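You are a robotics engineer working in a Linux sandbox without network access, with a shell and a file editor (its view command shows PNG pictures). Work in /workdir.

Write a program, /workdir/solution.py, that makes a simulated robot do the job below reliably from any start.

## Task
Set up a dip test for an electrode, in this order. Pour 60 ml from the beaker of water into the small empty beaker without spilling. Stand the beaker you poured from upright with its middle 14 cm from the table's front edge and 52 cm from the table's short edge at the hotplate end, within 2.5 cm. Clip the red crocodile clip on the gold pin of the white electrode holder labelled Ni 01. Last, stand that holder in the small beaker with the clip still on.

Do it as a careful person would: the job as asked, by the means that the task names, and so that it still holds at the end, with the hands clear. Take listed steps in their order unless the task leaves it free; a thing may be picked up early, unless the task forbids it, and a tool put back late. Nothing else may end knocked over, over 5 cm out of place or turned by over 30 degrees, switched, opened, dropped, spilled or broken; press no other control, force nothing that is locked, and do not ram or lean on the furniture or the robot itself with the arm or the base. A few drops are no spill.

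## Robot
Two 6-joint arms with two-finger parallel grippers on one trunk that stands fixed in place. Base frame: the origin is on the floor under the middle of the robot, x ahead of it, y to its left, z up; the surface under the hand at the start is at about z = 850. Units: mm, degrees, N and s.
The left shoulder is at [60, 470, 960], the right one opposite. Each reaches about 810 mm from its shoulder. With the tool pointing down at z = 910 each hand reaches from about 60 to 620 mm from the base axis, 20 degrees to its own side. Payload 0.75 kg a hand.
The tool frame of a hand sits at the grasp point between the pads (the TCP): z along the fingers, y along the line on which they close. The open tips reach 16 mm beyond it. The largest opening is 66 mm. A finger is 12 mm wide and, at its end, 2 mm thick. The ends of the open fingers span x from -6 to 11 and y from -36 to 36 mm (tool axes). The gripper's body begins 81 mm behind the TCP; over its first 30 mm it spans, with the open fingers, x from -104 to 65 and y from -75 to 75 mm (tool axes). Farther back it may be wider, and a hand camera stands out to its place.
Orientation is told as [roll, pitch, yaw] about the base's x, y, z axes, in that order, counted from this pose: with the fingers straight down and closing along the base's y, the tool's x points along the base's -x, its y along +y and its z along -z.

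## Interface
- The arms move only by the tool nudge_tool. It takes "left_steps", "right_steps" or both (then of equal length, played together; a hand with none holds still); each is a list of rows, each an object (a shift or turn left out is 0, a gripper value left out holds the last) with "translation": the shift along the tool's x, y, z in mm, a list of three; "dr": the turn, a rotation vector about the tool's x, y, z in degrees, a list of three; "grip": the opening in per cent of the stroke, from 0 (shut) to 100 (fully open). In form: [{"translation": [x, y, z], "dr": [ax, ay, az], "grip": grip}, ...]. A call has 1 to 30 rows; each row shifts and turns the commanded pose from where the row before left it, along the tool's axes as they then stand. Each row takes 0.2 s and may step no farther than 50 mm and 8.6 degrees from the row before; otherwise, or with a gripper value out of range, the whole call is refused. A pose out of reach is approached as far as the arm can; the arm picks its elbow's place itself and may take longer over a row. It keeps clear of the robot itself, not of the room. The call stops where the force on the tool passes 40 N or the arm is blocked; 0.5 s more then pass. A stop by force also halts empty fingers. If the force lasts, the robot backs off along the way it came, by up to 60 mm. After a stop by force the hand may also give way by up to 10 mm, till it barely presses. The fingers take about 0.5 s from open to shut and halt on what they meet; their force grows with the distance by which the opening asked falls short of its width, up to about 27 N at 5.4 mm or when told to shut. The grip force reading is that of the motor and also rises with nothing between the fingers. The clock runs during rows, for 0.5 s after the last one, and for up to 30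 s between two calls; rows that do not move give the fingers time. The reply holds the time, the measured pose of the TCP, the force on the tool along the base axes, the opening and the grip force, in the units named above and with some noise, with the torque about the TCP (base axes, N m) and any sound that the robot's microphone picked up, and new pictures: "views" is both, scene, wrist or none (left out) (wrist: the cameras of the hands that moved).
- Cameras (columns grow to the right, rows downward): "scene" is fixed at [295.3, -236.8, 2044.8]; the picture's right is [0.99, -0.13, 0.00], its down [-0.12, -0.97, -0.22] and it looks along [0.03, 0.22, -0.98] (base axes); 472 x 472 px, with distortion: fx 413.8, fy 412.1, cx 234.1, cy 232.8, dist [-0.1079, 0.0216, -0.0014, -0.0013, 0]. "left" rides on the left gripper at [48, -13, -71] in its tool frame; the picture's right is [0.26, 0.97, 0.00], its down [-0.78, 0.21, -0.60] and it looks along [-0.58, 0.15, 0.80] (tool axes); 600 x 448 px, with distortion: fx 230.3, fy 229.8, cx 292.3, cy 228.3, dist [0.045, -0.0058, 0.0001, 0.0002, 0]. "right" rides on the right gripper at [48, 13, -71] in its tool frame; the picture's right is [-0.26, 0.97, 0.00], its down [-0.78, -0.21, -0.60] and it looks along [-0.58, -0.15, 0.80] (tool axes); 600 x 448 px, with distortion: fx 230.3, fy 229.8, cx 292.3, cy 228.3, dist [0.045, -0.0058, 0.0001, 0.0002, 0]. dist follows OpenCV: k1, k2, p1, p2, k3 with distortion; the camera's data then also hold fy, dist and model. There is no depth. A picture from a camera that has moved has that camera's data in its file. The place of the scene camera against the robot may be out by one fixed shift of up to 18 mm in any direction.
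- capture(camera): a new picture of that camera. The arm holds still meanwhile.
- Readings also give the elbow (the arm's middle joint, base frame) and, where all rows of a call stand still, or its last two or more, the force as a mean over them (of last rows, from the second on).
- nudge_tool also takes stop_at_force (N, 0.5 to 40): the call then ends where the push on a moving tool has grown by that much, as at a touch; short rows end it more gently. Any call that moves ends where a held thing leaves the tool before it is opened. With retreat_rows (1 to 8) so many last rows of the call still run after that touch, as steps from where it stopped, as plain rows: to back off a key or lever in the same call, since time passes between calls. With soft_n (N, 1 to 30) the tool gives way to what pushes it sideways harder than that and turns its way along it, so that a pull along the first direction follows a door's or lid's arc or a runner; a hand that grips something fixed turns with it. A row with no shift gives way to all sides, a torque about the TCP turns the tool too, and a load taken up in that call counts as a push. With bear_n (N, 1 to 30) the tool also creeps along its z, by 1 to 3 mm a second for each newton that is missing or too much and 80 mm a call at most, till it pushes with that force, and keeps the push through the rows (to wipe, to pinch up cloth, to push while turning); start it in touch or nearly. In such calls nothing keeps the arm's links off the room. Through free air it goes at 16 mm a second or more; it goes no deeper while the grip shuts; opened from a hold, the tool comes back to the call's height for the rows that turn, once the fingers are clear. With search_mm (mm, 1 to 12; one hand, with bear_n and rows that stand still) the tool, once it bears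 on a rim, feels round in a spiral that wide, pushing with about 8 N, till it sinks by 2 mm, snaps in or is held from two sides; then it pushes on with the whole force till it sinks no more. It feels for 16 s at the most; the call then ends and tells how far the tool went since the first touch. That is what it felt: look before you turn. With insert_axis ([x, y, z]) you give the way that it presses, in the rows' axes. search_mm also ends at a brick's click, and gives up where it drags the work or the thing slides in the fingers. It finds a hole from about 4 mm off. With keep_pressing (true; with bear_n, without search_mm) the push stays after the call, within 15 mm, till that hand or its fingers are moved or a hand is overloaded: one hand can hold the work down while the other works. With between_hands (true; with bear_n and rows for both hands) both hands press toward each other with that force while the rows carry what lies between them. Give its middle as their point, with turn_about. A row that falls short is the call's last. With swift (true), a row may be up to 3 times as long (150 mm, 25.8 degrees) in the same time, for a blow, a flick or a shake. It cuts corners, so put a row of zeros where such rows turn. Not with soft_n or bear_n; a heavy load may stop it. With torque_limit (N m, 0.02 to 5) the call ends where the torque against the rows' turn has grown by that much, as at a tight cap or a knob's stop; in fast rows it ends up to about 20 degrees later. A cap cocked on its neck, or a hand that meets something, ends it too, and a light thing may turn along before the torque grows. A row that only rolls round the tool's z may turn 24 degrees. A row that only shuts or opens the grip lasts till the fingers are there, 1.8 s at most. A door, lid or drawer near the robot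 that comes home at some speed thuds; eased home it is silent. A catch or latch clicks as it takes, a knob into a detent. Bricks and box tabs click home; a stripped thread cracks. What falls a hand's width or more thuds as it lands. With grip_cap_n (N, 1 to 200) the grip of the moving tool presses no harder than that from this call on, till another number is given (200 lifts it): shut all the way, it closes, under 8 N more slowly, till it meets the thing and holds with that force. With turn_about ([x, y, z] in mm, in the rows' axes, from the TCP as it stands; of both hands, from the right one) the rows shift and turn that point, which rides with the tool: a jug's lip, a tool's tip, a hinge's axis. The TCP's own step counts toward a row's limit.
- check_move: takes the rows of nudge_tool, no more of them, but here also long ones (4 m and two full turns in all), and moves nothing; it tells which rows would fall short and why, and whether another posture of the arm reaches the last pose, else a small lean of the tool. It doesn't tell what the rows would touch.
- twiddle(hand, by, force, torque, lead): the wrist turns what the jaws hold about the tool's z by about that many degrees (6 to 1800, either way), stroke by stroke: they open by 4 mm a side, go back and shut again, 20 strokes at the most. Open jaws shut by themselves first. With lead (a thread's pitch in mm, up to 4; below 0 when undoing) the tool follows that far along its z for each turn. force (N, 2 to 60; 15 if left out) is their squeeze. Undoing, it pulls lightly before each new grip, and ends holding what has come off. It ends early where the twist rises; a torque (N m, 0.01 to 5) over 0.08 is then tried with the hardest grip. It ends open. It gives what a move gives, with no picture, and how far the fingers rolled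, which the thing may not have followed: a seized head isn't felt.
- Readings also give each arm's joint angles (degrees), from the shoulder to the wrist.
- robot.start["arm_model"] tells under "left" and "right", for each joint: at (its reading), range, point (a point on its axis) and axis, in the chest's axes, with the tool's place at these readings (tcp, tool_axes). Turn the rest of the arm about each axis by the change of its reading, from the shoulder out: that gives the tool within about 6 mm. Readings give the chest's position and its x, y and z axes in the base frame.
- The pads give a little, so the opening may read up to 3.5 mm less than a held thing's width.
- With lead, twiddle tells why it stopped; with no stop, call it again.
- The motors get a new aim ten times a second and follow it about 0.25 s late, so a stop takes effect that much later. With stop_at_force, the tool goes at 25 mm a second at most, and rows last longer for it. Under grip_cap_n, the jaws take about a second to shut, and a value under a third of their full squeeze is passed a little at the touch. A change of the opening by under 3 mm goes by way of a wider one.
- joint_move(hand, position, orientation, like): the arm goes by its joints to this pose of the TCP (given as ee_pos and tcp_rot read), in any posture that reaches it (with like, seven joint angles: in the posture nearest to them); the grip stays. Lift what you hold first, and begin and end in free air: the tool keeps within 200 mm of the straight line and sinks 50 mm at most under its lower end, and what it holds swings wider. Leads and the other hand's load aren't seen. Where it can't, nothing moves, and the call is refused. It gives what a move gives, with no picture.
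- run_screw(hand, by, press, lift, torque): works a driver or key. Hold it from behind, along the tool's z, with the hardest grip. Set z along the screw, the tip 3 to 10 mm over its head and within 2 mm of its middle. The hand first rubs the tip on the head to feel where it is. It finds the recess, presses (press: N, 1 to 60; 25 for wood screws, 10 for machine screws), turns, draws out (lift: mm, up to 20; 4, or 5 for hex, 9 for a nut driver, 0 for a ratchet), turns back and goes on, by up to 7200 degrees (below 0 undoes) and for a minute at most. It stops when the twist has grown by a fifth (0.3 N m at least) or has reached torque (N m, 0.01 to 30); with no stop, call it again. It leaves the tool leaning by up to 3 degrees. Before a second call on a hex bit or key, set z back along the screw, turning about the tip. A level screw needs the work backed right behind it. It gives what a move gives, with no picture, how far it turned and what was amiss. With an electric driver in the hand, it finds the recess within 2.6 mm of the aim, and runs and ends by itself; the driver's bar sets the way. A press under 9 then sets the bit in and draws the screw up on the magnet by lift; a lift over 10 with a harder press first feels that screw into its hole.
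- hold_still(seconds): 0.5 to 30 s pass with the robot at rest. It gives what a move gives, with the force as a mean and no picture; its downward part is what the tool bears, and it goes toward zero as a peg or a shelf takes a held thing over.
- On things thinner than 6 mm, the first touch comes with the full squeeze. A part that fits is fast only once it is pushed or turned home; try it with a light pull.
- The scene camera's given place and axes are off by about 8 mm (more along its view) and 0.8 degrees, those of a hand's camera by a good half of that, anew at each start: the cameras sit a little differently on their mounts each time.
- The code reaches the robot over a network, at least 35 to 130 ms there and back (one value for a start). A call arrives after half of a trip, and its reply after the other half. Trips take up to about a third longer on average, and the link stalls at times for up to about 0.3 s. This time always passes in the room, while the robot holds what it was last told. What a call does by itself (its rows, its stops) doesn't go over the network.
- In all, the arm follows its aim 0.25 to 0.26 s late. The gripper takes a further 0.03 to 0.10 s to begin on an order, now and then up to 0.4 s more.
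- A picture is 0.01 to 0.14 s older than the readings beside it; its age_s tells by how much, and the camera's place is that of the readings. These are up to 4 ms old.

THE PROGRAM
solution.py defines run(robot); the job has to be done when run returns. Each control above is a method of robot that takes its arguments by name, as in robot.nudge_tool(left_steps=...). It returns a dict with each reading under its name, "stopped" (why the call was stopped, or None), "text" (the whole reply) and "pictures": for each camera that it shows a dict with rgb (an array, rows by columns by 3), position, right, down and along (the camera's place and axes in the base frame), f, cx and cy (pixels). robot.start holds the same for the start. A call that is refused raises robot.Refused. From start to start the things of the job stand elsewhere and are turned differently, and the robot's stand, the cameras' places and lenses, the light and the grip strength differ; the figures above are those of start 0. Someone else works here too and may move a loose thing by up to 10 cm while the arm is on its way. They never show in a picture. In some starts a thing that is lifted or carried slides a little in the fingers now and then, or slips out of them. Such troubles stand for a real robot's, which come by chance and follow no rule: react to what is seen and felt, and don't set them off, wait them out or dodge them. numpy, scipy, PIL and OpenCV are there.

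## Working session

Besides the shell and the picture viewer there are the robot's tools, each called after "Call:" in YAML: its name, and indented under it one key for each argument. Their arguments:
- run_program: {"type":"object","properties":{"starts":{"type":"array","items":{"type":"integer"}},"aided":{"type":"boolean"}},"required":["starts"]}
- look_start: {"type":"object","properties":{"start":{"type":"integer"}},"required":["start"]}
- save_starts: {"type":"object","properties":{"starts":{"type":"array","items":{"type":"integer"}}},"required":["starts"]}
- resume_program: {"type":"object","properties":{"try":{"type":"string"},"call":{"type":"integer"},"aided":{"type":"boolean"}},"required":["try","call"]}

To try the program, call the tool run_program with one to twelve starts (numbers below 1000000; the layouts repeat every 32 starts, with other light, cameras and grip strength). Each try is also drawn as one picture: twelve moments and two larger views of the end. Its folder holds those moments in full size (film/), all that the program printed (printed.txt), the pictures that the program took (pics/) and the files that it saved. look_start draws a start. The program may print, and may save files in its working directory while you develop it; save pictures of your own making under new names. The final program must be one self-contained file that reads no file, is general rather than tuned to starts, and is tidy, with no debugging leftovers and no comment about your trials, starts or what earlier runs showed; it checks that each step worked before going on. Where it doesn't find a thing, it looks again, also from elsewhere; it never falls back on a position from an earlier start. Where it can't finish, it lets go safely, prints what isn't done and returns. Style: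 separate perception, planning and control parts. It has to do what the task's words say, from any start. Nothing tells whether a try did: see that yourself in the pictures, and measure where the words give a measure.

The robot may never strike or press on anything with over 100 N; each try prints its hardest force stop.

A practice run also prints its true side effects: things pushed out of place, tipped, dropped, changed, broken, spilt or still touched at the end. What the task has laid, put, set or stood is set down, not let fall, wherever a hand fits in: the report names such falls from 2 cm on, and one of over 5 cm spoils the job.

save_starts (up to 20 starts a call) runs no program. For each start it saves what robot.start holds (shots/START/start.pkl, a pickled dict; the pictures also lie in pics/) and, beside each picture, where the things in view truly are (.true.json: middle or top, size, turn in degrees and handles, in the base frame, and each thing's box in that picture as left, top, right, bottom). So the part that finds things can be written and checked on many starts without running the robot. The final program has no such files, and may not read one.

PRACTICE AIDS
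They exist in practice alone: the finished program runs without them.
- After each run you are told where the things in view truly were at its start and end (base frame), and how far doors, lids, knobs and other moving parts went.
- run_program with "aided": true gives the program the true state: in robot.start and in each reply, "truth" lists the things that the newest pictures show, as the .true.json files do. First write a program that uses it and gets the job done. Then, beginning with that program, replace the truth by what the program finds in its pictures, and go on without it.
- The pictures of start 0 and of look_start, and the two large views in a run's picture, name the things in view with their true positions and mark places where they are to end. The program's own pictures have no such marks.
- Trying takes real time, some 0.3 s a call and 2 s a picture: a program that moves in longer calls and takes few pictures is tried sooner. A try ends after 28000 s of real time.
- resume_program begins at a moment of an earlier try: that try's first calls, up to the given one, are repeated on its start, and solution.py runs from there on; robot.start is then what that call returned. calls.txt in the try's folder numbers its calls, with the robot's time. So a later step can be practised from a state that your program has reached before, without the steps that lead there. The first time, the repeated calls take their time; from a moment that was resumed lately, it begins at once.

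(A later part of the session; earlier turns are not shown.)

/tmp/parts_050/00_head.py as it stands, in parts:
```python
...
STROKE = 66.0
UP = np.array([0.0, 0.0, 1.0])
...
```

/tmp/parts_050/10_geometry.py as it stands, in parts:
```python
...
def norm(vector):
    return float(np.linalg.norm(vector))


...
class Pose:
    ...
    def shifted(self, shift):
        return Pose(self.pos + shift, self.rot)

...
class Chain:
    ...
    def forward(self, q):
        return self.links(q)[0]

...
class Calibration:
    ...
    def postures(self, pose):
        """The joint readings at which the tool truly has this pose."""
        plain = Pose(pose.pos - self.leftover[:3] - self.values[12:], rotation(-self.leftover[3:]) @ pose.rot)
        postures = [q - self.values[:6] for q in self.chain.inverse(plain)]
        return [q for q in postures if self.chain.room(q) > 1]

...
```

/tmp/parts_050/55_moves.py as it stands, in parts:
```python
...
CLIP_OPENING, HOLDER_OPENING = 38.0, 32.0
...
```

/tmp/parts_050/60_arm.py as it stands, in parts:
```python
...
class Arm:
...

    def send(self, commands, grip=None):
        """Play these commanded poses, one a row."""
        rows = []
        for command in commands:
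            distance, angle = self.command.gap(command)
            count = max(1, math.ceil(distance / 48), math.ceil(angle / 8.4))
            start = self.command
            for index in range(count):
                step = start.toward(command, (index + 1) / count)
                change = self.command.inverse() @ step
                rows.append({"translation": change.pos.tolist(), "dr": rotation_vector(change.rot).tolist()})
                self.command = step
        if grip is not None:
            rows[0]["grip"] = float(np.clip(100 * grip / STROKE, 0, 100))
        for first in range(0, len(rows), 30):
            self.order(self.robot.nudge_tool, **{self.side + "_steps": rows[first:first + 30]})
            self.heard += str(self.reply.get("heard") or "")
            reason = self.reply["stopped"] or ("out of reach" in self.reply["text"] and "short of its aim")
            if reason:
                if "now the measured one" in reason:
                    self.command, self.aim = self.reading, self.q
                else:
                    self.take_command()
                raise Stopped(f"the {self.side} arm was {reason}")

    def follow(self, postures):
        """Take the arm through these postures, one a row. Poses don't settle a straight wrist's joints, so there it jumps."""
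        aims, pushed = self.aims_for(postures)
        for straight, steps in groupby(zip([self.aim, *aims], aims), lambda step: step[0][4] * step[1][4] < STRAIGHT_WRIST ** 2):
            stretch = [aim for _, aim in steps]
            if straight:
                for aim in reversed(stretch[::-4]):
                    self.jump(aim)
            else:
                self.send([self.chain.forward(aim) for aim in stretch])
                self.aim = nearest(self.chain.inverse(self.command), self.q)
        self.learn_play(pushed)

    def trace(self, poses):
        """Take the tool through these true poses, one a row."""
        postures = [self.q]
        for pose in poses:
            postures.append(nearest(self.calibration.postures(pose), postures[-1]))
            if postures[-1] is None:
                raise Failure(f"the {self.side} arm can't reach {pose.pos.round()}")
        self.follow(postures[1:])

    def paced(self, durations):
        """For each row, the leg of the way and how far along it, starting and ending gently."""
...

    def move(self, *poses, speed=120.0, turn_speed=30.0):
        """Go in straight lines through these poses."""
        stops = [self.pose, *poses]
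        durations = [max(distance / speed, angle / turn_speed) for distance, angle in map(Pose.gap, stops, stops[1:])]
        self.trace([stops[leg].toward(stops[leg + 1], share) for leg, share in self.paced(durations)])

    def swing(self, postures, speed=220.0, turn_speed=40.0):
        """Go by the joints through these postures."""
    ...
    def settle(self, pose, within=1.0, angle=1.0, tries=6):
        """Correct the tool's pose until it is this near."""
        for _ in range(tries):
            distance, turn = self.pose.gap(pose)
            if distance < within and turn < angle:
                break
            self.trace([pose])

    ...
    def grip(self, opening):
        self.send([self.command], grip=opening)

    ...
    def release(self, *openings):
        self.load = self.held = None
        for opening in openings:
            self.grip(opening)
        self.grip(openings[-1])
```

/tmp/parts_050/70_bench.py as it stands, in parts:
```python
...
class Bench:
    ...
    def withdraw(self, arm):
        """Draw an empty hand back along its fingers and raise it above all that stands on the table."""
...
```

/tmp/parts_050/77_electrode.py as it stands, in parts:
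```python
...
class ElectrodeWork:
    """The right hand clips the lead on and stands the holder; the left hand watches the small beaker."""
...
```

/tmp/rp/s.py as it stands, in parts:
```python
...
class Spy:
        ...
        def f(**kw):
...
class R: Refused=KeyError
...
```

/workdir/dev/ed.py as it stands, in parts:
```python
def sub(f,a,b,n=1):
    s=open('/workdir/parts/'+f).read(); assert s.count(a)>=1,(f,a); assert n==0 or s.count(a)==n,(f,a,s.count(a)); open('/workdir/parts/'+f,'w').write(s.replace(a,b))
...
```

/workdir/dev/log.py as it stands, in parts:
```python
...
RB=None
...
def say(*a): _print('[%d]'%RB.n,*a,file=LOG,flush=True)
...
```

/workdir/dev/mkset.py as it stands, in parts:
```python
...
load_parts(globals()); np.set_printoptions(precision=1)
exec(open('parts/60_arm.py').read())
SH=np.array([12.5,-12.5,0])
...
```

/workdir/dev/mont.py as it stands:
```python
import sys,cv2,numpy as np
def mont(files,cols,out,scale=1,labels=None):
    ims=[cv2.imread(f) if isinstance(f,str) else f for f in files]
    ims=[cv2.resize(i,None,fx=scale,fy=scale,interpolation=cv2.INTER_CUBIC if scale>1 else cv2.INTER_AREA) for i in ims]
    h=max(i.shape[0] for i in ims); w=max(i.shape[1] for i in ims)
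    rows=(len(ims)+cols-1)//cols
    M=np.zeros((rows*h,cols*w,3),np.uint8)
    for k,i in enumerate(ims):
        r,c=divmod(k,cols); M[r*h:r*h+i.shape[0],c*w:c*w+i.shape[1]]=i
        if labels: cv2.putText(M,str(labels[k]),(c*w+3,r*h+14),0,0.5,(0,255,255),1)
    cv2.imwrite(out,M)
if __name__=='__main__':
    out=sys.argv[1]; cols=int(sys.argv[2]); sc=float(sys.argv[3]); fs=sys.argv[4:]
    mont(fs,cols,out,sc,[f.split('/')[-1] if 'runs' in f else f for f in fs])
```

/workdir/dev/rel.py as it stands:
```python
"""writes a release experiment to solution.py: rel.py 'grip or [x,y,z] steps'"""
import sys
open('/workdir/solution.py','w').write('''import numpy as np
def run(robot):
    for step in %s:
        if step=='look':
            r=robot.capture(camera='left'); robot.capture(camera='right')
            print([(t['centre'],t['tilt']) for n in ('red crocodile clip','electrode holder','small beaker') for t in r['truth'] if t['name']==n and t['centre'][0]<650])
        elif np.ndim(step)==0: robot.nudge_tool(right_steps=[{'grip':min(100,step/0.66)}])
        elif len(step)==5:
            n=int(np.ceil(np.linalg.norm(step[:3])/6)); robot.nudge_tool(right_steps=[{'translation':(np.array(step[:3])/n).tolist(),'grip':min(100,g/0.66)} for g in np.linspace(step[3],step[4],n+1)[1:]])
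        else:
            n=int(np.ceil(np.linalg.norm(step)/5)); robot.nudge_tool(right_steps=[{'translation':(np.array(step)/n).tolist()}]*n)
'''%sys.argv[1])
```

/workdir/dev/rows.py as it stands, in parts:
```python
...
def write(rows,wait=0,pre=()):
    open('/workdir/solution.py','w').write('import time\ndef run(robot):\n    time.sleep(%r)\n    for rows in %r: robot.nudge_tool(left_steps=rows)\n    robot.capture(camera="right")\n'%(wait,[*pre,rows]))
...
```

View /workdir/view/a.png

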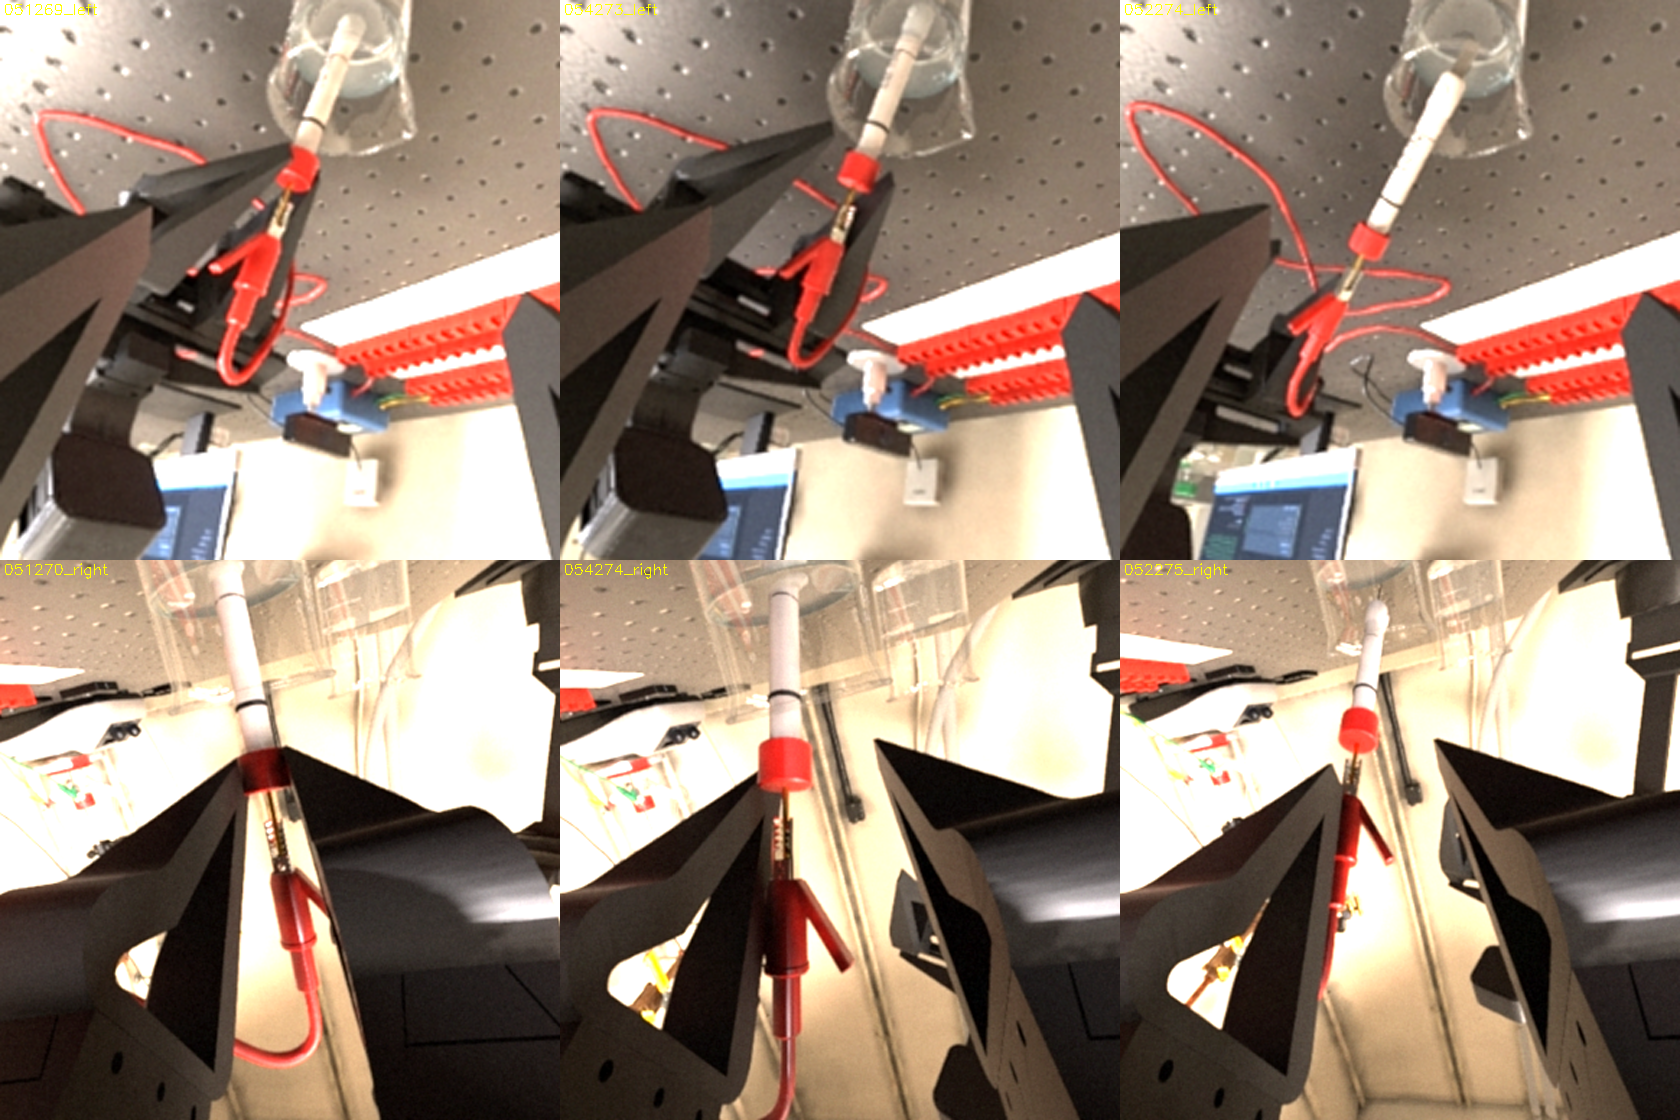

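```bash
cd /workdir && cat dev/log.py | head -120; ls dev; cat dev/e9*.py 2>/dev/null | head -30
```

```text
# ---------------- dev logging
import sys as _sys
_run=run
NAMES={'beaker of water':'rinse beaker','small beaker':'small beaker','electrode holder':'electrode holder','red clip':'red crocodile clip'}
SH=np.array([12.5,-11.8,0])
RB=None
def caller(n=2):
    out=[]; f=_sys._getframe(n)
    while f and len(out)<3:
        if not f.f_code.co_name.startswith(('<','_')): out.append(f.f_code.co_name)
        f=f.f_back
    return '/'.join(out[::-1])
def mid(kind,pose):
    return pose.apply([0,0,kind.height/2] if isinstance(kind,BeakerKind) else [32.5,0,0] if kind is HOLDER else [-26,-5.5,0])
def vs(kind,pose):
    t=RB.truth.get(NAMES[kind.name])
    if not t: return 'at %s'%pose.pos
    ax=pose.rot[:,2] if isinstance(kind,BeakerKind) else pose.rot[:,0]
    return 'err %s tilt %.1f/%s az %.0f/%s'%(mid(kind,pose)-RB.at(NAMES[kind.name]),math.degrees(math.acos(abs(ax[2]))),t['tilt'],azimuth_of(pose.rot[:,0]),t['yaw'])
LOG=open('log.txt','w')
def say(*a): _print('[%d]'%RB.n,*a,file=LOG,flush=True)
import builtins; _print=builtins.print
def print(*a): _print(*a); say('>>>',*a)
def wrap_method(cls,name,after):
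    f=getattr(cls,name)
    def _g(self,*a,**k):
        r=f(self,*a,**k); after(self,r,*a,**k); return r
    setattr(cls,name,_g)
def wrap_function(name,after):
    f=globals()[name]
    def _g(*a,**k):
        import time; t=time.process_time(); r=f(*a,**k); after(r,time.process_time()-t,*a,**k); return r
    globals()[name]=_g
def _kept(arm,v):
    v.tool=arm.pose; v.anchored=len(v.holes)>0
    keep(v,arm.side[0]+':'+caller(3),truth={k:dict(t) for k,t in RB.truth.items()},n=RB.n,held=None if arm.held is None else (arm.held.pos.copy(),arm.held.rot.copy()),opening=arm.opening,holes=len(v.holes),left=arm.calibration.leftover.copy())
wrap_method(Arm,'look',_kept)
wrap_method(Arm,'calibrate',lambda arm,views,s:([_kept(arm,v) for v in views],say(arm.side,'calibrated',arm.calibration.values,arm.calibration.base_shift,[len(v.holes) for v in views])))
def _surveyed(b,r):
    global SH
    SH=SH+whole_steps(b.left.calibration.base_shift-SH) if not RB.truth else SH+whole_steps(b.things[WATER_BEAKER].foot-RB.at('rinse beaker'))
    say('edges',b.front,b.side,'SH',SH,b.right.calibration.base_shift)
    for k,t in b.things.items(): say('   ',k.name,'%.2f'%t.score,vs(k,t.pose))
wrap_method(Bench,'survey',_surveyed)
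wrap_method(Bench,'locate',lambda b,t,arm,k:say('located',arm.side,k.name,'%.2f'%t.score,vs(k,t.pose),'ml %.1f'%t.ml if isinstance(t,Beaker) else ''))
def _refit(t,r,views,reach):
    c=caller(3)
    if len(views)==1 and 'candidates' not in c: say('  refit',c,'v%d'%(len(VIEWS)-1),'holes',len(views[0].holes),'%.2f'%r.score,'by',(r.pose.pos-t.pose.pos)[:2],vs(r.kind,r.pose))
wrap_method(Beaker,'refitted',_refit); wrap_method(Lying,'refitted',_refit)
wrap_method(Arm,'grasp',lambda arm,r,k,p,w:say('grasped',k.name,arm.opening,arm.held.pos))
wrap_function('hold_seen',lambda r,t,views,k,tool,held,turn,reach:say('  hold',caller(3),'v%d'%(len(VIEWS)-1),'holes',[len(v.holes) for v in views],'%.2f'%r[1],vs(k,tool@held),'' if r[0] is held else 'SLID by %s %s: %s'%(r[0].pos-held.pos,rotation_vector(r[0].rot@held.rot.T),vs(k,tool@r[0]))))
wrap_method(ElectrodeWork,'aim_clip',lambda w,r,*a:say('  aim clip',a,'v%d'%(len(VIEWS)-1),vs(CLIP,w.arm.pose@w.arm.held),'holder',vs(HOLDER,r)))
wrap_method(Arm,'touch_down',lambda arm,r,d:say('  touched down: asked %.1f, foot at %.1f'%(d,(arm.pose@arm.held).pos[2]-TABLE_Z),arm.reply[arm.side+"_wrist_force"]))
wrap_function('clip_on_pin',lambda r,t,views,h:say('  clip on pin %.1fs'%t,'%.2f'%r[1],r[0].pos))
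wrap_function('holder_in_beaker',lambda r,t,views,s:say('  in beaker %.1fs'%t,'%.2f'%r[1],vs(HOLDER,r[0])))
wrap_function('water_in',lambda r,t,views,b:say('  water',b.kind.name,'v%d'%(len(VIEWS)-1),'%.1f'%r,'tilt',RB.truth.get('rinse beaker',{}).get('tilt')))
wrap_function('with_spout',lambda r,t,views,b:say('  spout %.0f lead %.3f'%(r[0].spout,r[1])))
for _n in ('plan_pour','plan_pour_from_hand','plan_turn','plan_room','plan_clipping','plan_holder','plan_dip'):
    wrap_function(_n,lambda r,t,*a,_n=_n,**k:caller(3).count('plan')==0 and 'suits' not in caller(3) and say(_n,'%.1fs'%t,'NONE' if r is None else [('dir',x.direction,'hold',x.held.inverse().pos[2].round(),round(azimuth_of(x.held.inverse().rot[:,2]))) if isinstance(x,Pour) else x for x in r if isinstance(x,(Pour,int,float))]))
def run(robot):
    global RB
    RB=Spy(robot)
    try: _run(RB)
    finally: dumpviews(); print('calls',RB.n,'views',len(VIEWS))
cal.pkl
chk.py
crop.py
dev_common.py
e1.py
e10.py
e11.py
e12.py
e13.py
e14.py
e15.py
e16.py
e17.py
e18.py
e19.py
e2.py
e20.py
e21.py
e22.py
e3.py
e4.py
e5.py
e6.py
e7.py
e8.py
e9.py
ed.py
holdset.pkl
holdset.py
kin.py
last.sh
layouts.py
lib0.py
lint.py
log.py
ls.py
mkgush.sh
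mkset.py
mont.py
moves.py
pud.py
pud2.py
pud3.py
pud4.py
rd.py
rel.py
relm.py
rows.py
spots.py
sv.py
t1.py
t10.py
t11.py
t12.py
t13.py
t14.py
t15.py
t16.py
t17.py
t18.py
t19.py
t2.py
t20.py
t21.py
t22.py
t23.py
t24.py
t25.py
t26.py
t27.py
t28.py
t29.py
t3.py
t30.py
t31.py
t32.py
t33.py
t34.py
t35.py
t36.py
t37.py
t38.py
t39.py
t4.py
t40.py
t5.py
t6.py
t7.py
t8.py
t9.py
util.py
ver.py
ver2.py
vis.py
x1.py
def run(robot):
    try: go(Spy(robot))
    finally: dumpviews()
def show(rb,tag):
    for n in ('red crocodile clip','electrode holder'):
        t=rb.truth[n]; print('   ',tag,n[:9],rb.at(n)-[0,0,850],t['yaw'],t['tilt'],t['size'])
def go(rb):
    L=prep(rb,'left'); R=prep(rb,'right')
    c=rb.at('red crocodile clip'); h=rb.at('electrode holder')
    tip=at_height(c+[-5.5,26.5,0],5.5)
    Rg=tool_rotation(90,0)
    G=Pose(at_height(tip+[5.5,-31+4,0],17.2),Rg)
    R.jump(G.shifted(UP*90)); R.grip(40); keep(R.look(),'above')
    W=camera_pose(L,at_height(tip+[-60,140,0],100),tip)
    L.move(W.shifted(UP*60),W); keep(L.look(),'L0')
    R.move(G.shifted(UP*20)); keep(R.look(),'low'); R.settle(G.shifted(UP*20),0.7)
    R.move(G,speed=20); R.settle(G,0.8); keep(R.look(),'at'); print('err',R.pose.pos-G.pos); keep(L.look(),'Lat'); show(rb,'at')
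    for w in (0,):
        R.grip(w); R.grip(w); keep(R.look(),f'g{w}'); print(w,R.opening,R.reply['right_grasp_force']); show(rb,f'g{w}')
    keep(L.look(),'Lg')
    R.move(G.shifted(UP*40),speed=30); keep(R.look(),'lifted'); keep(L.look(),'Llifted'); show(rb,'lifted')
    pin=at_height(h+[-59,0,0],8)
    P=Pose(pin+[-27.5-6,-5.2,10.6],tool_rotation(0,0))
    W=camera_pose(L,at_height(pin+[-10,140,0],70),pin)
    L.move(W.shifted(UP*30),W)
    R.move(P.shifted(UP*40),speed=60); keep(R.look(),'over'); show(rb,'over')
    R.move(P,speed=30); keep(R.look(),'front'); R.settle(P,0.5,tries=10); keep(R.look(),'front'); keep(L.look(),'Lfront'); show(rb,'front'); print(R.pose.pos-P.pos)
    print('call',rb.n)
    for k in (4,8,11,14,17,20):
        Q=P.shifted([k,0,0]); R.move(Q,speed=8); keep(R.look(),f'push{k}'); keep(L.look(),f'Lpush{k}'); print(k,R.pose.pos-Q.pos,R.force); show(rb,k)
```

```bash
cd /workdir && python - <<'E'
import sys; sys.path.insert(0,'dev')
from ed import sub
sub('60_arm.py','''    def send(self, commands, grip=None):
        """Play these commanded poses, one a row."""''','''    def send(self, commands, opening=None):
        """Play these commanded poses, one a row, while the fingers go evenly to this opening."""''')
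sub('60_arm.py','''        if grip is not None:
            rows[0]["grip"] = float(np.clip(100 * grip / STROKE, 0, 100))
''','''        if opening is not None:
            for row, width in zip(rows, np.linspace(self.opening, opening, len(rows) + 1)[1:]):
                row["grip"] = float(np.clip(100 * width / STROKE, 0, 100))
''')
sub('60_arm.py','def follow(self, postures):','def follow(self, postures, opening=None):')
sub('60_arm.py','self.send([self.chain.forward(aim) for aim in stretch])','self.send([self.chain.forward(aim) for aim in stretch], opening)')
sub('60_arm.py','def trace(self, poses):','def trace(self, poses, opening=None):')
sub('60_arm.py','self.follow(postures[1:])','self.follow(postures[1:], opening)')
sub('60_arm.py','def move(self, *poses, speed=120.0, turn_speed=30.0):','def move(self, *poses, speed=120.0, turn_speed=30.0, opening=None):')
sub('60_arm.py','for leg, share in self.paced(durations)])\n\n    def swing','for leg, share in self.paced(durations)], opening)\n\n    def swing')
sub('60_arm.py','self.send([self.command], grip=opening)','self.send([self.command], opening)')
E
grep -n "grip=" parts/*.py
cat > dev/e23.py <<'E'
# release experiments
VARIANT=(30,None)
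STOP=False
class Done(BaseException): pass
def where(tag):
    RB.capture(camera='left')
    say(tag,[(RB.truth[n]['centre'],RB.truth[n]['tilt']) for n in ('red crocodile clip','electrode holder','small beaker')])
    _print(tag,RB.n,[(RB.truth[n]['centre'],RB.truth[n]['tilt']) for n in ('red crocodile clip','electrode holder','small beaker')])
def stand_in(self, poses):
    arm = self.arm
    over, down, away = poses
    arm.move(over, speed=30, turn_speed=15)
    arm.move(down.shifted(10 * UP), speed=30)
    arm.settle(down.shifted(10 * UP))
    arm.move(down, speed=10)
    arm.release(22.0, HOLDER_OPENING)
    where('released')
    self.way_back = []
    arm.move(away, speed=VARIANT[0], opening=VARIANT[1])
    where('away')
    self.bench.withdraw(arm)
    where('withdrawn')
    if STOP: raise Done
ElectrodeWork.stand_in=stand_in
_run2=run
def run(robot):
    try: _run2(robot)
    except Done: pass
E
./build.sh dev/e23.py
```

```text
2397 solution.py
```

Call:
run_program:
  starts: [241,242,243,238]
  aided: true

```text
start 241: the program ran to its end; ended at 429 s after 251 calls; force stops 0; side effects: none; picture: runs/058_start241/film.png
truly, at the start (base frame, mm): rinse beaker middle [503.0, 144.0, 892.0], turned 95.0 degrees; small beaker middle [443.0, -34.0, 886.0], turned 17.0 degrees; optical table front edge top [375.0, 30.0, 850.0], turned -90.0 degrees; red crocodile clip middle [521.0, -221.0, 855.0], turned 0.0 degrees; electrode holder middle [441.0, -140.0, 856.0], turned -90.0 degrees
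truly, at the end (base frame, mm): rinse beaker middle [384.0, 126.0, 892.0], turned -120.0 degrees; small beaker middle [443.0, -34.0, 886.0], turned 17.0 degrees; optical table front edge top [375.0, 30.0, 850.0], turned -90.0 degrees; red crocodile clip middle [443.0, -82.0, 971.0], turned -172.0 degrees; electrode holder middle [445.0, -44.0, 907.0], turned -170.0 degrees; red lead middle [568.0, -322.0, 865.0]; notebook middle [380.0, -695.0, 856.0], turned -94.0 degrees; medium stir bar middle [584.0, -635.0, 858.0], turned -96.0 degrees; long stir bar middle [600.0, -635.0, 858.0], turned -88.0 degrees; glass dish middle [600.0, -635.0, 856.0], turned -90.0 degrees
truly, parts that move: heat knob turns from 0 (shut) to 280 (open) degrees: 0 at the start, 0 to 0 on the way, 0 at the end; stirring speed knob turns from 0 (shut) to 280 (open) degrees: 0 at the start, 0 to 0 on the way, 0 at the end; potentiostat power button slides from 0 (shut) to 2 (open) mm: -0 at the start, -0 to -0 on the way, -0 at the end; potentiostat run button slides from 0 (shut) to 2 (open) mm: -0 at the start, -0 to -0 on the way, -0 at the end
  !! 185 None snap ['heard: snap']
released 233 [([443.0, -82.0, 971.0], 30), ([445.0, -44.0, 907.0], 30), ([443.0, -34.0, 886.0], 0)]
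away 235 [([443.0, -82.0, 971.0], 30), ([445.0, -44.0, 907.0], 30), ([443.0, -34.0, 886.0], 0)]
withdrawn 238 [([443.0, -82.0, 971.0], 30), ([445.0, -44.0, 907.0], 30), ([443.0, -34.0, 886.0], 0)]
The dip test is set up.
calls 251 views 74

start 242: the program ran to its end; ended at 421 s after 257 calls; force stops 0; side effects: none; picture: runs/058_start242/film.png
truly, at the start (base frame, mm): rinse beaker middle [505.0, 166.0, 892.0], turned 15.0 degrees; small beaker middle [390.0, 74.0, 886.0], turned -51.0 degrees; optical table front edge top [375.0, 80.0, 850.0], turned -90.0 degrees; red crocodile clip middle [521.0, -171.0, 855.0], turned 0.0 degrees; electrode holder middle [441.0, -90.0, 856.0], turned -90.0 degrees
truly, at the end (base frame, mm): rinse beaker middle [380.0, 176.0, 892.0], turned -2.0 degrees; small beaker middle [339.0, 48.0, 886.0], turned -50.0 degrees; optical table front edge top [375.0, 80.0, 850.0], turned -90.0 degrees; red crocodile clip middle [335.0, -1.0, 971.0], turned -174.0 degrees; electrode holder middle [341.0, 37.0, 907.0], turned -151.0 degrees; notebook middle [380.0, -645.0, 856.0], turned -94.0 degrees; red lead middle [543.0, -255.0, 866.0]; long stir bar middle [600.0, -585.0, 858.0], turned -88.0 degrees; glass dish middle [600.0, -585.0, 856.0], turned -90.0 degrees; marker pen middle [545.0, -700.0, 859.0], turned -84.0 degrees
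truly, parts that move: heat knob turns from 0 (shut) to 280 (open) degrees: 0 at the start, 0 to 0 on the way, 0 at the end; stirring speed knob turns from 0 (shut) to 280 (open) degrees: 0 at the start, 0 to 0 on the way, 0 at the end; potentiostat power button slides from 0 (shut) to 2 (open) mm: -0 at the start, -0 to -0 on the way, -0 at the end; potentiostat run button slides from 0 (shut) to 2 (open) mm: -0 at the start, -0 to -0 on the way, -0 at the end
Could not pour 60 ml into the small beaker: the small beaker didn't stay in its place.
Could not pour 60 ml into the small beaker: the beaker has slipped in the fingers.
  !! 191 None snap ['heard: snap']
released 239 [([335.0, -1.0, 971.0], 30), ([341.0, 37.0, 907.0], 30), ([339.0, 48.0, 886.0], 0)]
away 241 [([335.0, -1.0, 971.0], 30), ([341.0, 37.0, 907.0], 30), ([339.0, 48.0, 886.0], 0)]
withdrawn 244 [([335.0, -1.0, 971.0], 30), ([341.0, 37.0, 907.0], 30), ([339.0, 48.0, 886.0], 0)]
The dip test is set up.
calls 257 views 82

start 243: the program ran to its end; ended at 334 s after 208 calls; force stops 0; side effects: none; picture: runs/058_start243/film.png
truly, at the start (base frame, mm): rinse beaker middle [493.0, 148.0, 892.0], turned -3.0 degrees; small beaker middle [421.0, 18.0, 886.0], turned 178.0 degrees; optical table front edge top [425.0, 80.0, 850.0], turned -90.0 degrees; red crocodile clip middle [571.0, -171.0, 855.0], turned 0.0 degrees; electrode holder middle [491.0, -90.0, 856.0], turned -90.0 degrees
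truly, at the end (base frame, mm): rinse beaker middle [435.0, 174.0, 892.0], turned -43.0 degrees; small beaker middle [421.0, 18.0, 886.0], turned 178.0 degrees; optical table front edge top [425.0, 80.0, 850.0], turned -90.0 degrees; red crocodile clip middle [418.0, -29.0, 972.0], turned 170.0 degrees; electrode holder middle [423.0, 7.0, 907.0], turned 162.0 degrees; notebook middle [430.0, -645.0, 856.0], turned -94.0 degrees; red lead middle [600.0, -270.0, 866.0]; medium stir bar middle [634.0, -585.0, 858.0], turned -96.0 degrees; long stir bar middle [650.0, -585.0, 858.0], turned -88.0 degrees; glass dish middle [650.0, -585.0, 856.0], turned -90.0 degrees
truly, parts that move: stirring speed knob turns from 0 (shut) to 280 (open) degrees: 0 at the start, 0 to 0 on the way, 0 at the end; heat knob turns from 0 (shut) to 280 (open) degrees: 0 at the start, 0 to 0 on the way, 0 at the end
  !! 147 None snap ['heard: snap']
released 190 [([416.0, -29.0, 972.0], 30), ([423.0, 7.0, 907.0], 30), ([421.0, 18.0, 886.0], 0)]
away 192 [([418.0, -29.0, 972.0], 30), ([423.0, 7.0, 907.0], 30), ([421.0, 18.0, 886.0], 0)]
withdrawn 195 [([418.0, -29.0, 972.0], 30), ([423.0, 7.0, 907.0], 30), ([421.0, 18.0, 886.0], 0)]
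The dip test is set up.
calls 208 views 63

start 238: the program ran to its end; ended at 322 s after 203 calls; force stops 0; side effects: none; picture: runs/058_start238/film.png
truly, at the start (base frame, mm): rinse beaker middle [456.0, 255.0, 892.0], turned 83.0 degrees; small beaker middle [382.0, 72.0, 886.0], turned 169.0 degrees; optical table front edge top [325.0, 80.0, 850.0], turned -90.0 degrees; red crocodile clip middle [471.0, -171.0, 855.0], turned 0.0 degrees; electrode holder middle [391.0, -90.0, 856.0], turned -90.0 degrees
truly, at the end (base frame, mm): rinse beaker middle [331.0, 174.0, 892.0], turned -44.0 degrees; small beaker middle [382.0, 72.0, 886.0], turned 169.0 degrees; optical table front edge top [325.0, 80.0, 850.0], turned -90.0 degrees; red crocodile clip middle [380.0, 25.0, 971.0], turned 179.0 degrees; electrode holder middle [384.0, 62.0, 907.0], turned 178.0 degrees; notebook middle [330.0, -645.0, 856.0], turned -94.0 degrees; red lead middle [516.0, -250.0, 866.0]; long stir bar middle [550.0, -585.0, 858.0], turned -88.0 degrees; glass dish middle [550.0, -585.0, 856.0], turned -90.0 degrees; marker pen middle [495.0, -700.0, 859.0], turned -84.0 degrees; webcam middle [689.0, -348.0, 909.0], turned -90.0 degrees
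truly, parts that move: heat knob turns from 0 (shut) to 280 (open) degrees: 0 at the start, 0 to 0 on the way, 0 at the end; stirring speed knob turns from 0 (shut) to 280 (open) degrees: 0 at the start, 0 to 0 on the way, 0 at the end; potentiostat power button slides from 0 (shut) to 2 (open) mm: -0 at the start, -0 to -0 on the way, -0 at the end; potentiostat run button slides from 0 (shut) to 2 (open) mm: -0 at the start, -0 to -0 on the way, -0 at the end
  !! 143 None snap ['heard: snap']
released 185 [([379.0, 24.0, 971.0], 30), ([383.0, 61.0, 907.0], 30), ([382.0, 72.0, 886.0], 0)]
away 187 [([380.0, 25.0, 971.0], 30), ([384.0, 62.0, 907.0], 30), ([382.0, 72.0, 886.0], 0)]
withdrawn 190 [([380.0, 25.0, 971.0], 30), ([384.0, 62.0, 907.0], 30), ([382.0, 72.0, 886.0], 0)]
The dip test is set up.
calls 203 views 63
```

```bash
cd /workdir && python - <<'E'
s=open('dev/rel.py').read()
s=s.replace("elif len(step)==5:\n            n=int(np.ceil(np.linalg.norm(step[:3])/6));","elif len(step)>=5:\n            n=step[5] if len(step)>5 else int(np.ceil(np.linalg.norm(step[:3])/6));")
open('dev/rel.py','w').write(s)
E
python dev/rel.py "[22,32,32,[3,17,-75,32,32,20],'look']"
```

```text
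(no output)
```

Call:
resume_program:
  try: "050_start241"
  call: 233
  aided: true

```text
start 241: the program ran to its end; ended at 396 s after 6 calls; force stops 0; side effects: none; picture: runs/059_start241/film.png
truly, at the start (base frame, mm): rinse beaker middle [503.0, 144.0, 892.0], turned 95.0 degrees; small beaker middle [443.0, -34.0, 886.0], turned 17.0 degrees; optical table front edge top [375.0, 30.0, 850.0], turned -90.0 degrees; red crocodile clip middle [521.0, -221.0, 855.0], turned 0.0 degrees; electrode holder middle [441.0, -140.0, 856.0], turned -90.0 degrees
truly, at the end (base frame, mm): rinse beaker middle [386.0, 128.0, 892.0], turned -116.0 degrees; small beaker middle [443.0, -35.0, 886.0], turned 17.0 degrees; optical table front edge top [375.0, 30.0, 850.0], turned -90.0 degrees; red crocodile clip middle [440.0, -82.0, 971.0], turned 167.0 degrees; electrode holder middle [443.0, -46.0, 906.0], turned 154.0 degrees; red lead middle [566.0, -324.0, 865.0]; paper strip middle [698.0, -68.0, 850.0], its own corners [[668.0, 204.0, 850.0], [669.0, -340.0, 850.0], [727.0, -340.0, 850.0], [726.0, 204.0, 850.0]], 100% lying open; webcam middle [739.0, -398.0, 909.0], turned -90.0 degrees; paper strip middle [821.0, -80.0, 850.0], its own corners [[795.0, 192.0, 850.0], [794.0, -352.0, 850.0], [848.0, -352.0, 850.0], [849.0, 192.0, 850.0]], 100% lying open
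[([440.0, -82.0, 971.0], 31), ([443.0, -46.0, 906.0], 31), ([443.0, -35.0, 886.0], 0)]
```

```bash
cd /workdir && python dev/rel.py "['look',[1,3,-25,32,32,7],'look',[1,3,-25,32,32,3],'look',[1,3,-25,32,32,7],'look']"
```

```text
(no output)
```

Call:
resume_program:
  try: "050_start241"
  call: 236
  aided: true

```text
start 241: the program ran to its end; ended at 397 s after 11 calls; force stops 0; side effects: none; picture: runs/060_start241/film.png
truly, at the start (base frame, mm): rinse beaker middle [503.0, 144.0, 892.0], turned 95.0 degrees; small beaker middle [443.0, -34.0, 886.0], turned 17.0 degrees; optical table front edge top [375.0, 30.0, 850.0], turned -90.0 degrees; red crocodile clip middle [521.0, -221.0, 855.0], turned 0.0 degrees; electrode holder middle [441.0, -140.0, 856.0], turned -90.0 degrees
truly, at the end (base frame, mm): rinse beaker middle [386.0, 128.0, 892.0], turned -116.0 degrees; small beaker middle [443.0, -35.0, 886.0], turned 17.0 degrees; optical table front edge top [375.0, 30.0, 850.0], turned -90.0 degrees; red crocodile clip middle [442.0, -83.0, 971.0], turned 179.0 degrees; electrode holder middle [443.0, -46.0, 907.0], turned 166.0 degrees; red lead middle [567.0, -323.0, 865.0]; paper strip middle [698.0, -68.0, 850.0], its own corners [[668.0, 204.0, 850.0], [669.0, -340.0, 850.0], [727.0, -340.0, 850.0], [726.0, 204.0, 850.0]], 100% lying open; webcam middle [739.0, -398.0, 909.0], turned -90.0 degrees; paper strip middle [821.0, -80.0, 850.0], its own corners [[795.0, 192.0, 850.0], [794.0, -352.0, 850.0], [848.0, -352.0, 850.0], [849.0, 192.0, 850.0]], 100% lying open
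[([446.0, -82.0, 971.0], 30), ([445.0, -45.0, 907.0], 30), ([443.0, -35.0, 886.0], 0)]
[([442.0, -83.0, 971.0], 30), ([443.0, -46.0, 907.0], 30), ([443.0, -35.0, 886.0], 0)]
[([442.0, -83.0, 971.0], 30), ([443.0, -46.0, 907.0], 30), ([443.0, -35.0, 886.0], 0)]
[([442.0, -83.0, 971.0], 30), ([443.0, -46.0, 907.0], 30), ([443.0, -35.0, 886.0], 0)]
```

```bash
cd /workdir && python dev/rel.py "[[-12,3,-25,32,32,7],'look',[0,3,-25,32,32,3],'look',[0,3,-25,32,32,7],'look']"; sed -i "s/r=robot.capture(camera='left'); robot.capture(camera='right')/r=robot.capture(camera='left'); robot.capture(camera='right'); print(robot.hold_still(seconds=0.5)['right_ee_pos'],end=' ')/" dev/rel.py solution.py
```

```text
(no output)
```

Call:
resume_program:
  try: "050_start241"
  call: 236
  aided: true

```text
start 241: the program ran to its end; ended at 400 s after 12 calls; force stops 0; side effects: none; picture: runs/061_start241/film.png
truly, at the start (base frame, mm): rinse beaker middle [503.0, 144.0, 892.0], turned 95.0 degrees; small beaker middle [443.0, -34.0, 886.0], turned 17.0 degrees; optical table front edge top [375.0, 30.0, 850.0], turned -90.0 degrees; red crocodile clip middle [521.0, -221.0, 855.0], turned 0.0 degrees; electrode holder middle [441.0, -140.0, 856.0], turned -90.0 degrees
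truly, at the end (base frame, mm): rinse beaker middle [386.0, 128.0, 892.0], turned -116.0 degrees; small beaker middle [443.0, -35.0, 886.0], turned 17.0 degrees; optical table front edge top [375.0, 30.0, 850.0], turned -90.0 degrees; red crocodile clip middle [440.0, -82.0, 971.0], turned 171.0 degrees; electrode holder middle [443.0, -46.0, 907.0], turned 157.0 degrees; red lead middle [566.0, -324.0, 865.0]; paper strip middle [698.0, -68.0, 850.0], its own corners [[668.0, 204.0, 850.0], [669.0, -340.0, 850.0], [727.0, -340.0, 850.0], [726.0, 204.0, 850.0]], 100% lying open; webcam middle [739.0, -398.0, 909.0], turned -90.0 degrees; paper strip middle [821.0, -80.0, 850.0], its own corners [[795.0, 192.0, 850.0], [794.0, -352.0, 850.0], [848.0, -352.0, 850.0], [849.0, 192.0, 850.0]], 100% lying open
[420.1, -70.2, 942.9] [([440.0, -82.0, 971.0], 30), ([443.0, -46.0, 907.0], 30), ([443.0, -35.0, 886.0], 0)]
[418.9, -93.5, 953.7] [([440.0, -82.0, 971.0], 30), ([443.0, -46.0, 907.0], 30), ([443.0, -35.0, 886.0], 0)]
[416.0, -117.1, 964.8] [([440.0, -82.0, 971.0], 30), ([443.0, -46.0, 907.0], 30), ([443.0, -35.0, 886.0], 0)]
```

```bash
cd /workdir && python dev/rel.py "[[-19,0,-7,32,32,1],'look',[2,1,-25,32,32,7],'look',[2,1,-25,32,32,3],'look',[2,1,-25,32,32,7],'look']"
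```

```text
(no output)
```

Call:
resume_program:
  try: "050_start241"
  call: 236
  aided: true

```text
start 241: the program ran to its end; ended at 402 s after 16 calls; force stops 0; side effects: red clip is still touched; red lead is still touched; picture: runs/062_start241/film.png
truly, at the start (base frame, mm): rinse beaker middle [503.0, 144.0, 892.0], turned 95.0 degrees; small beaker middle [443.0, -34.0, 886.0], turned 17.0 degrees; optical table front edge top [375.0, 30.0, 850.0], turned -90.0 degrees; red crocodile clip middle [521.0, -221.0, 855.0], turned 0.0 degrees; electrode holder middle [441.0, -140.0, 856.0], turned -90.0 degrees
truly, at the end (base frame, mm): rinse beaker middle [386.0, 128.0, 892.0], turned -116.0 degrees; small beaker middle [443.0, -37.0, 886.0], turned 18.0 degrees; optical table front edge top [375.0, 30.0, 850.0], turned -90.0 degrees; red crocodile clip middle [443.0, -128.0, 984.0], turned -175.0 degrees; electrode holder middle [444.0, -71.0, 936.0], turned 175.0 degrees; red lead middle [567.0, -334.0, 870.0]; paper strip middle [698.0, -68.0, 850.0], its own corners [[668.0, 204.0, 850.0], [669.0, -340.0, 850.0], [727.0, -340.0, 850.0], [726.0, 204.0, 850.0]], 100% lying open; webcam middle [739.0, -398.0, 909.0], turned -90.0 degrees; paper strip middle [821.0, -80.0, 850.0], its own corners [[795.0, 192.0, 850.0], [794.0, -352.0, 850.0], [848.0, -352.0, 850.0], [849.0, 192.0, 850.0]], 100% lying open
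[421.4, -54.1, 939.0] [([441.0, -83.0, 971.0], 30), ([442.0, -46.0, 907.0], 30), ([443.0, -35.0, 886.0], 0)]
[422.8, -74.9, 950.8] [([445.0, -85.0, 973.0], 32), ([443.0, -48.0, 909.0], 32), ([443.0, -36.0, 886.0], 1)]
[422.5, -99.0, 958.6] [([444.0, -103.0, 979.0], 41), ([444.0, -56.0, 922.0], 41), ([443.0, -37.0, 886.0], 0)]
[422.5, -123.1, 967.6] [([443.0, -127.0, 984.0], 49), ([444.0, -71.0, 936.0], 49), ([443.0, -37.0, 886.0], 0)]
```

```bash
cd /workdir && python dev/rel.py "[[-19,0,-7,32,32,1],[9,1,-23,32,32,7],'look',[9,1,-23,32,32,3],'look',[9,1,-23,32,32,7],'look',[0,0,-65,32,32,12],'look']"
```

```text
(no output)
```

Call:
resume_program:
  try: "050_start241"
  call: 236
  aided: true

```text
start 241: the program ran to its end; ended at 405 s after 17 calls; force stops 0; side effects: none; picture: runs/063_start241/film.png
truly, at the start (base frame, mm): rinse beaker middle [503.0, 144.0, 892.0], turned 95.0 degrees; small beaker middle [443.0, -34.0, 886.0], turned 17.0 degrees; optical table front edge top [375.0, 30.0, 850.0], turned -90.0 degrees; red crocodile clip middle [521.0, -221.0, 855.0], turned 0.0 degrees; electrode holder middle [441.0, -140.0, 856.0], turned -90.0 degrees
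truly, at the end (base frame, mm): rinse beaker middle [386.0, 128.0, 892.0], turned -116.0 degrees; small beaker middle [443.0, -35.0, 886.0], turned 18.0 degrees; optical table front edge top [375.0, 30.0, 850.0], turned -90.0 degrees; red crocodile clip middle [462.0, -174.0, 990.0], turned 153.0 degrees; electrode holder middle [457.0, -112.0, 950.0], turned 134.0 degrees; red lead middle [564.0, -345.0, 870.0]; paper strip middle [698.0, -68.0, 850.0], its own corners [[668.0, 204.0, 850.0], [669.0, -340.0, 850.0], [727.0, -340.0, 850.0], [726.0, 204.0, 850.0]], 100% lying open; webcam middle [739.0, -398.0, 909.0], turned -90.0 degrees; paper strip middle [821.0, -80.0, 850.0], its own corners [[795.0, 192.0, 850.0], [794.0, -352.0, 850.0], [848.0, -352.0, 850.0], [849.0, 192.0, 850.0]], 100% lying open
[423.0, -75.5, 943.7] [([449.0, -81.0, 972.0], 32), ([444.0, -46.0, 907.0], 32), ([443.0, -35.0, 886.0], 1)]
[422.5, -99.9, 945.3] [([451.0, -97.0, 968.0], 39), ([445.0, -54.0, 908.0], 39), ([444.0, -40.0, 888.0], 8)]
[422.7, -124.9, 945.5] [([452.0, -117.0, 966.0], 48), ([445.0, -65.0, 914.0], 48), ([444.0, -44.0, 889.0], 13)]
[425.4, -185.5, 970.7] [([462.0, -174.0, 991.0], 61), ([457.0, -112.0, 951.0], 61), ([443.0, -35.0, 886.0], 0)]
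```

```bash
cd /workdir && python - <<'E'
import sys,glob; sys.path.insert(0,'/workdir/dev')
from mont import mont; import cv2
L=sorted(glob.glob('runs/063_start241/pics/*left.png'))[-4:]; R=sorted(glob.glob('runs/063_start241/pics/*right.png'))[-4:]
F=[sorted(glob.glob('runs/062_start241/pics/*left.png'))[-4]]+L[:3]+[sorted(glob.glob('runs/062_start241/pics/*right.png'))[-4]]+R[:3]
def crop(f):
    im=cv2.imread(f)
    im=im[130:290,180:340] if 'left' in f else im[140:448,120:428]
    return cv2.resize(cv2.convertScaleAbs(im,alpha=2.2),(480,480),interpolation=cv2.INTER_CUBIC)
mont([crop(f) for f in F],4,'/workdir/view/a.png',1,[f[5:8]+f.split('/')[-1][:-4] for f in F])
E
ls runs/063_start241/film
```

```text
00_386s.png
01_386s.png
02_386s.png
03_386s.png
04_386s.png
05_386s.png
06_405s.png
07_405s.png
08_405s.png
09_405s.png
10_405s.png
11_405s.png
```

View /workdir/view/a.png

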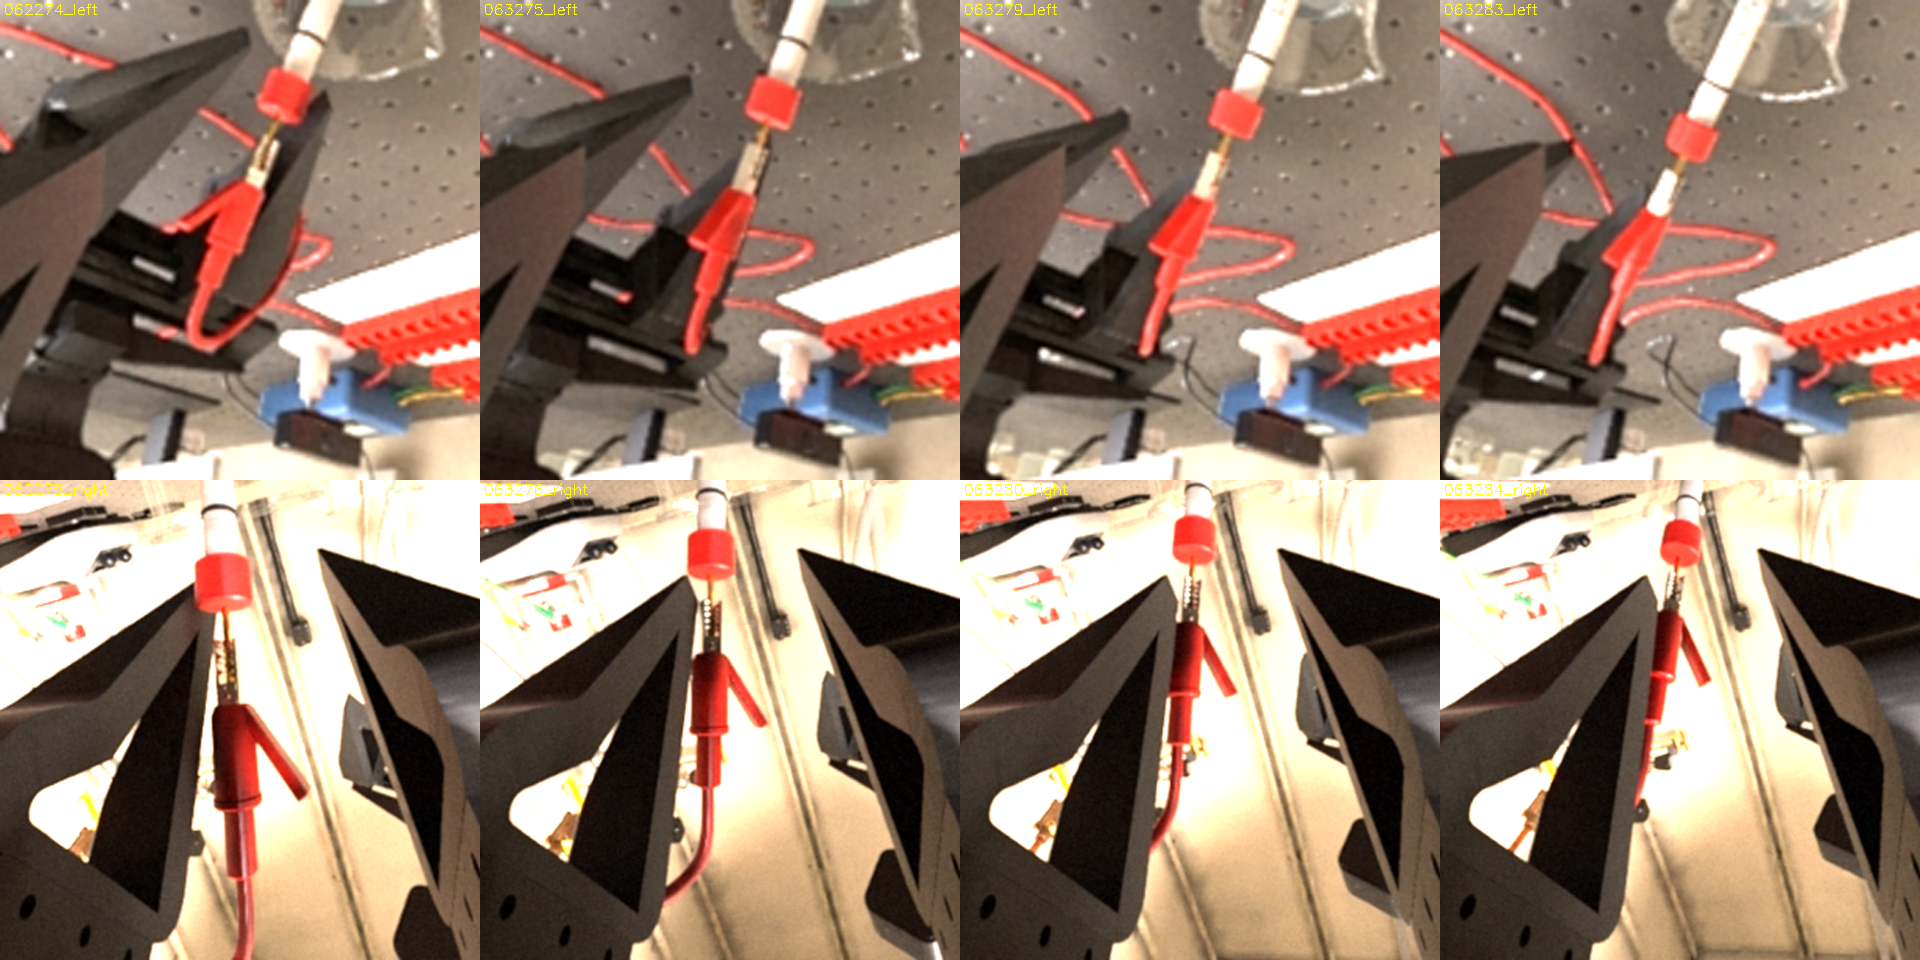

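```bash
cd /workdir && python dev/rel.py "['look',[-19,0,-7,32,32,1],[2,1,-25,32,43,7],'look',[2,1,-25,43,55,3],'look',[2,1,-25,55,66,7],'look']"
```

```text
(no output)
```

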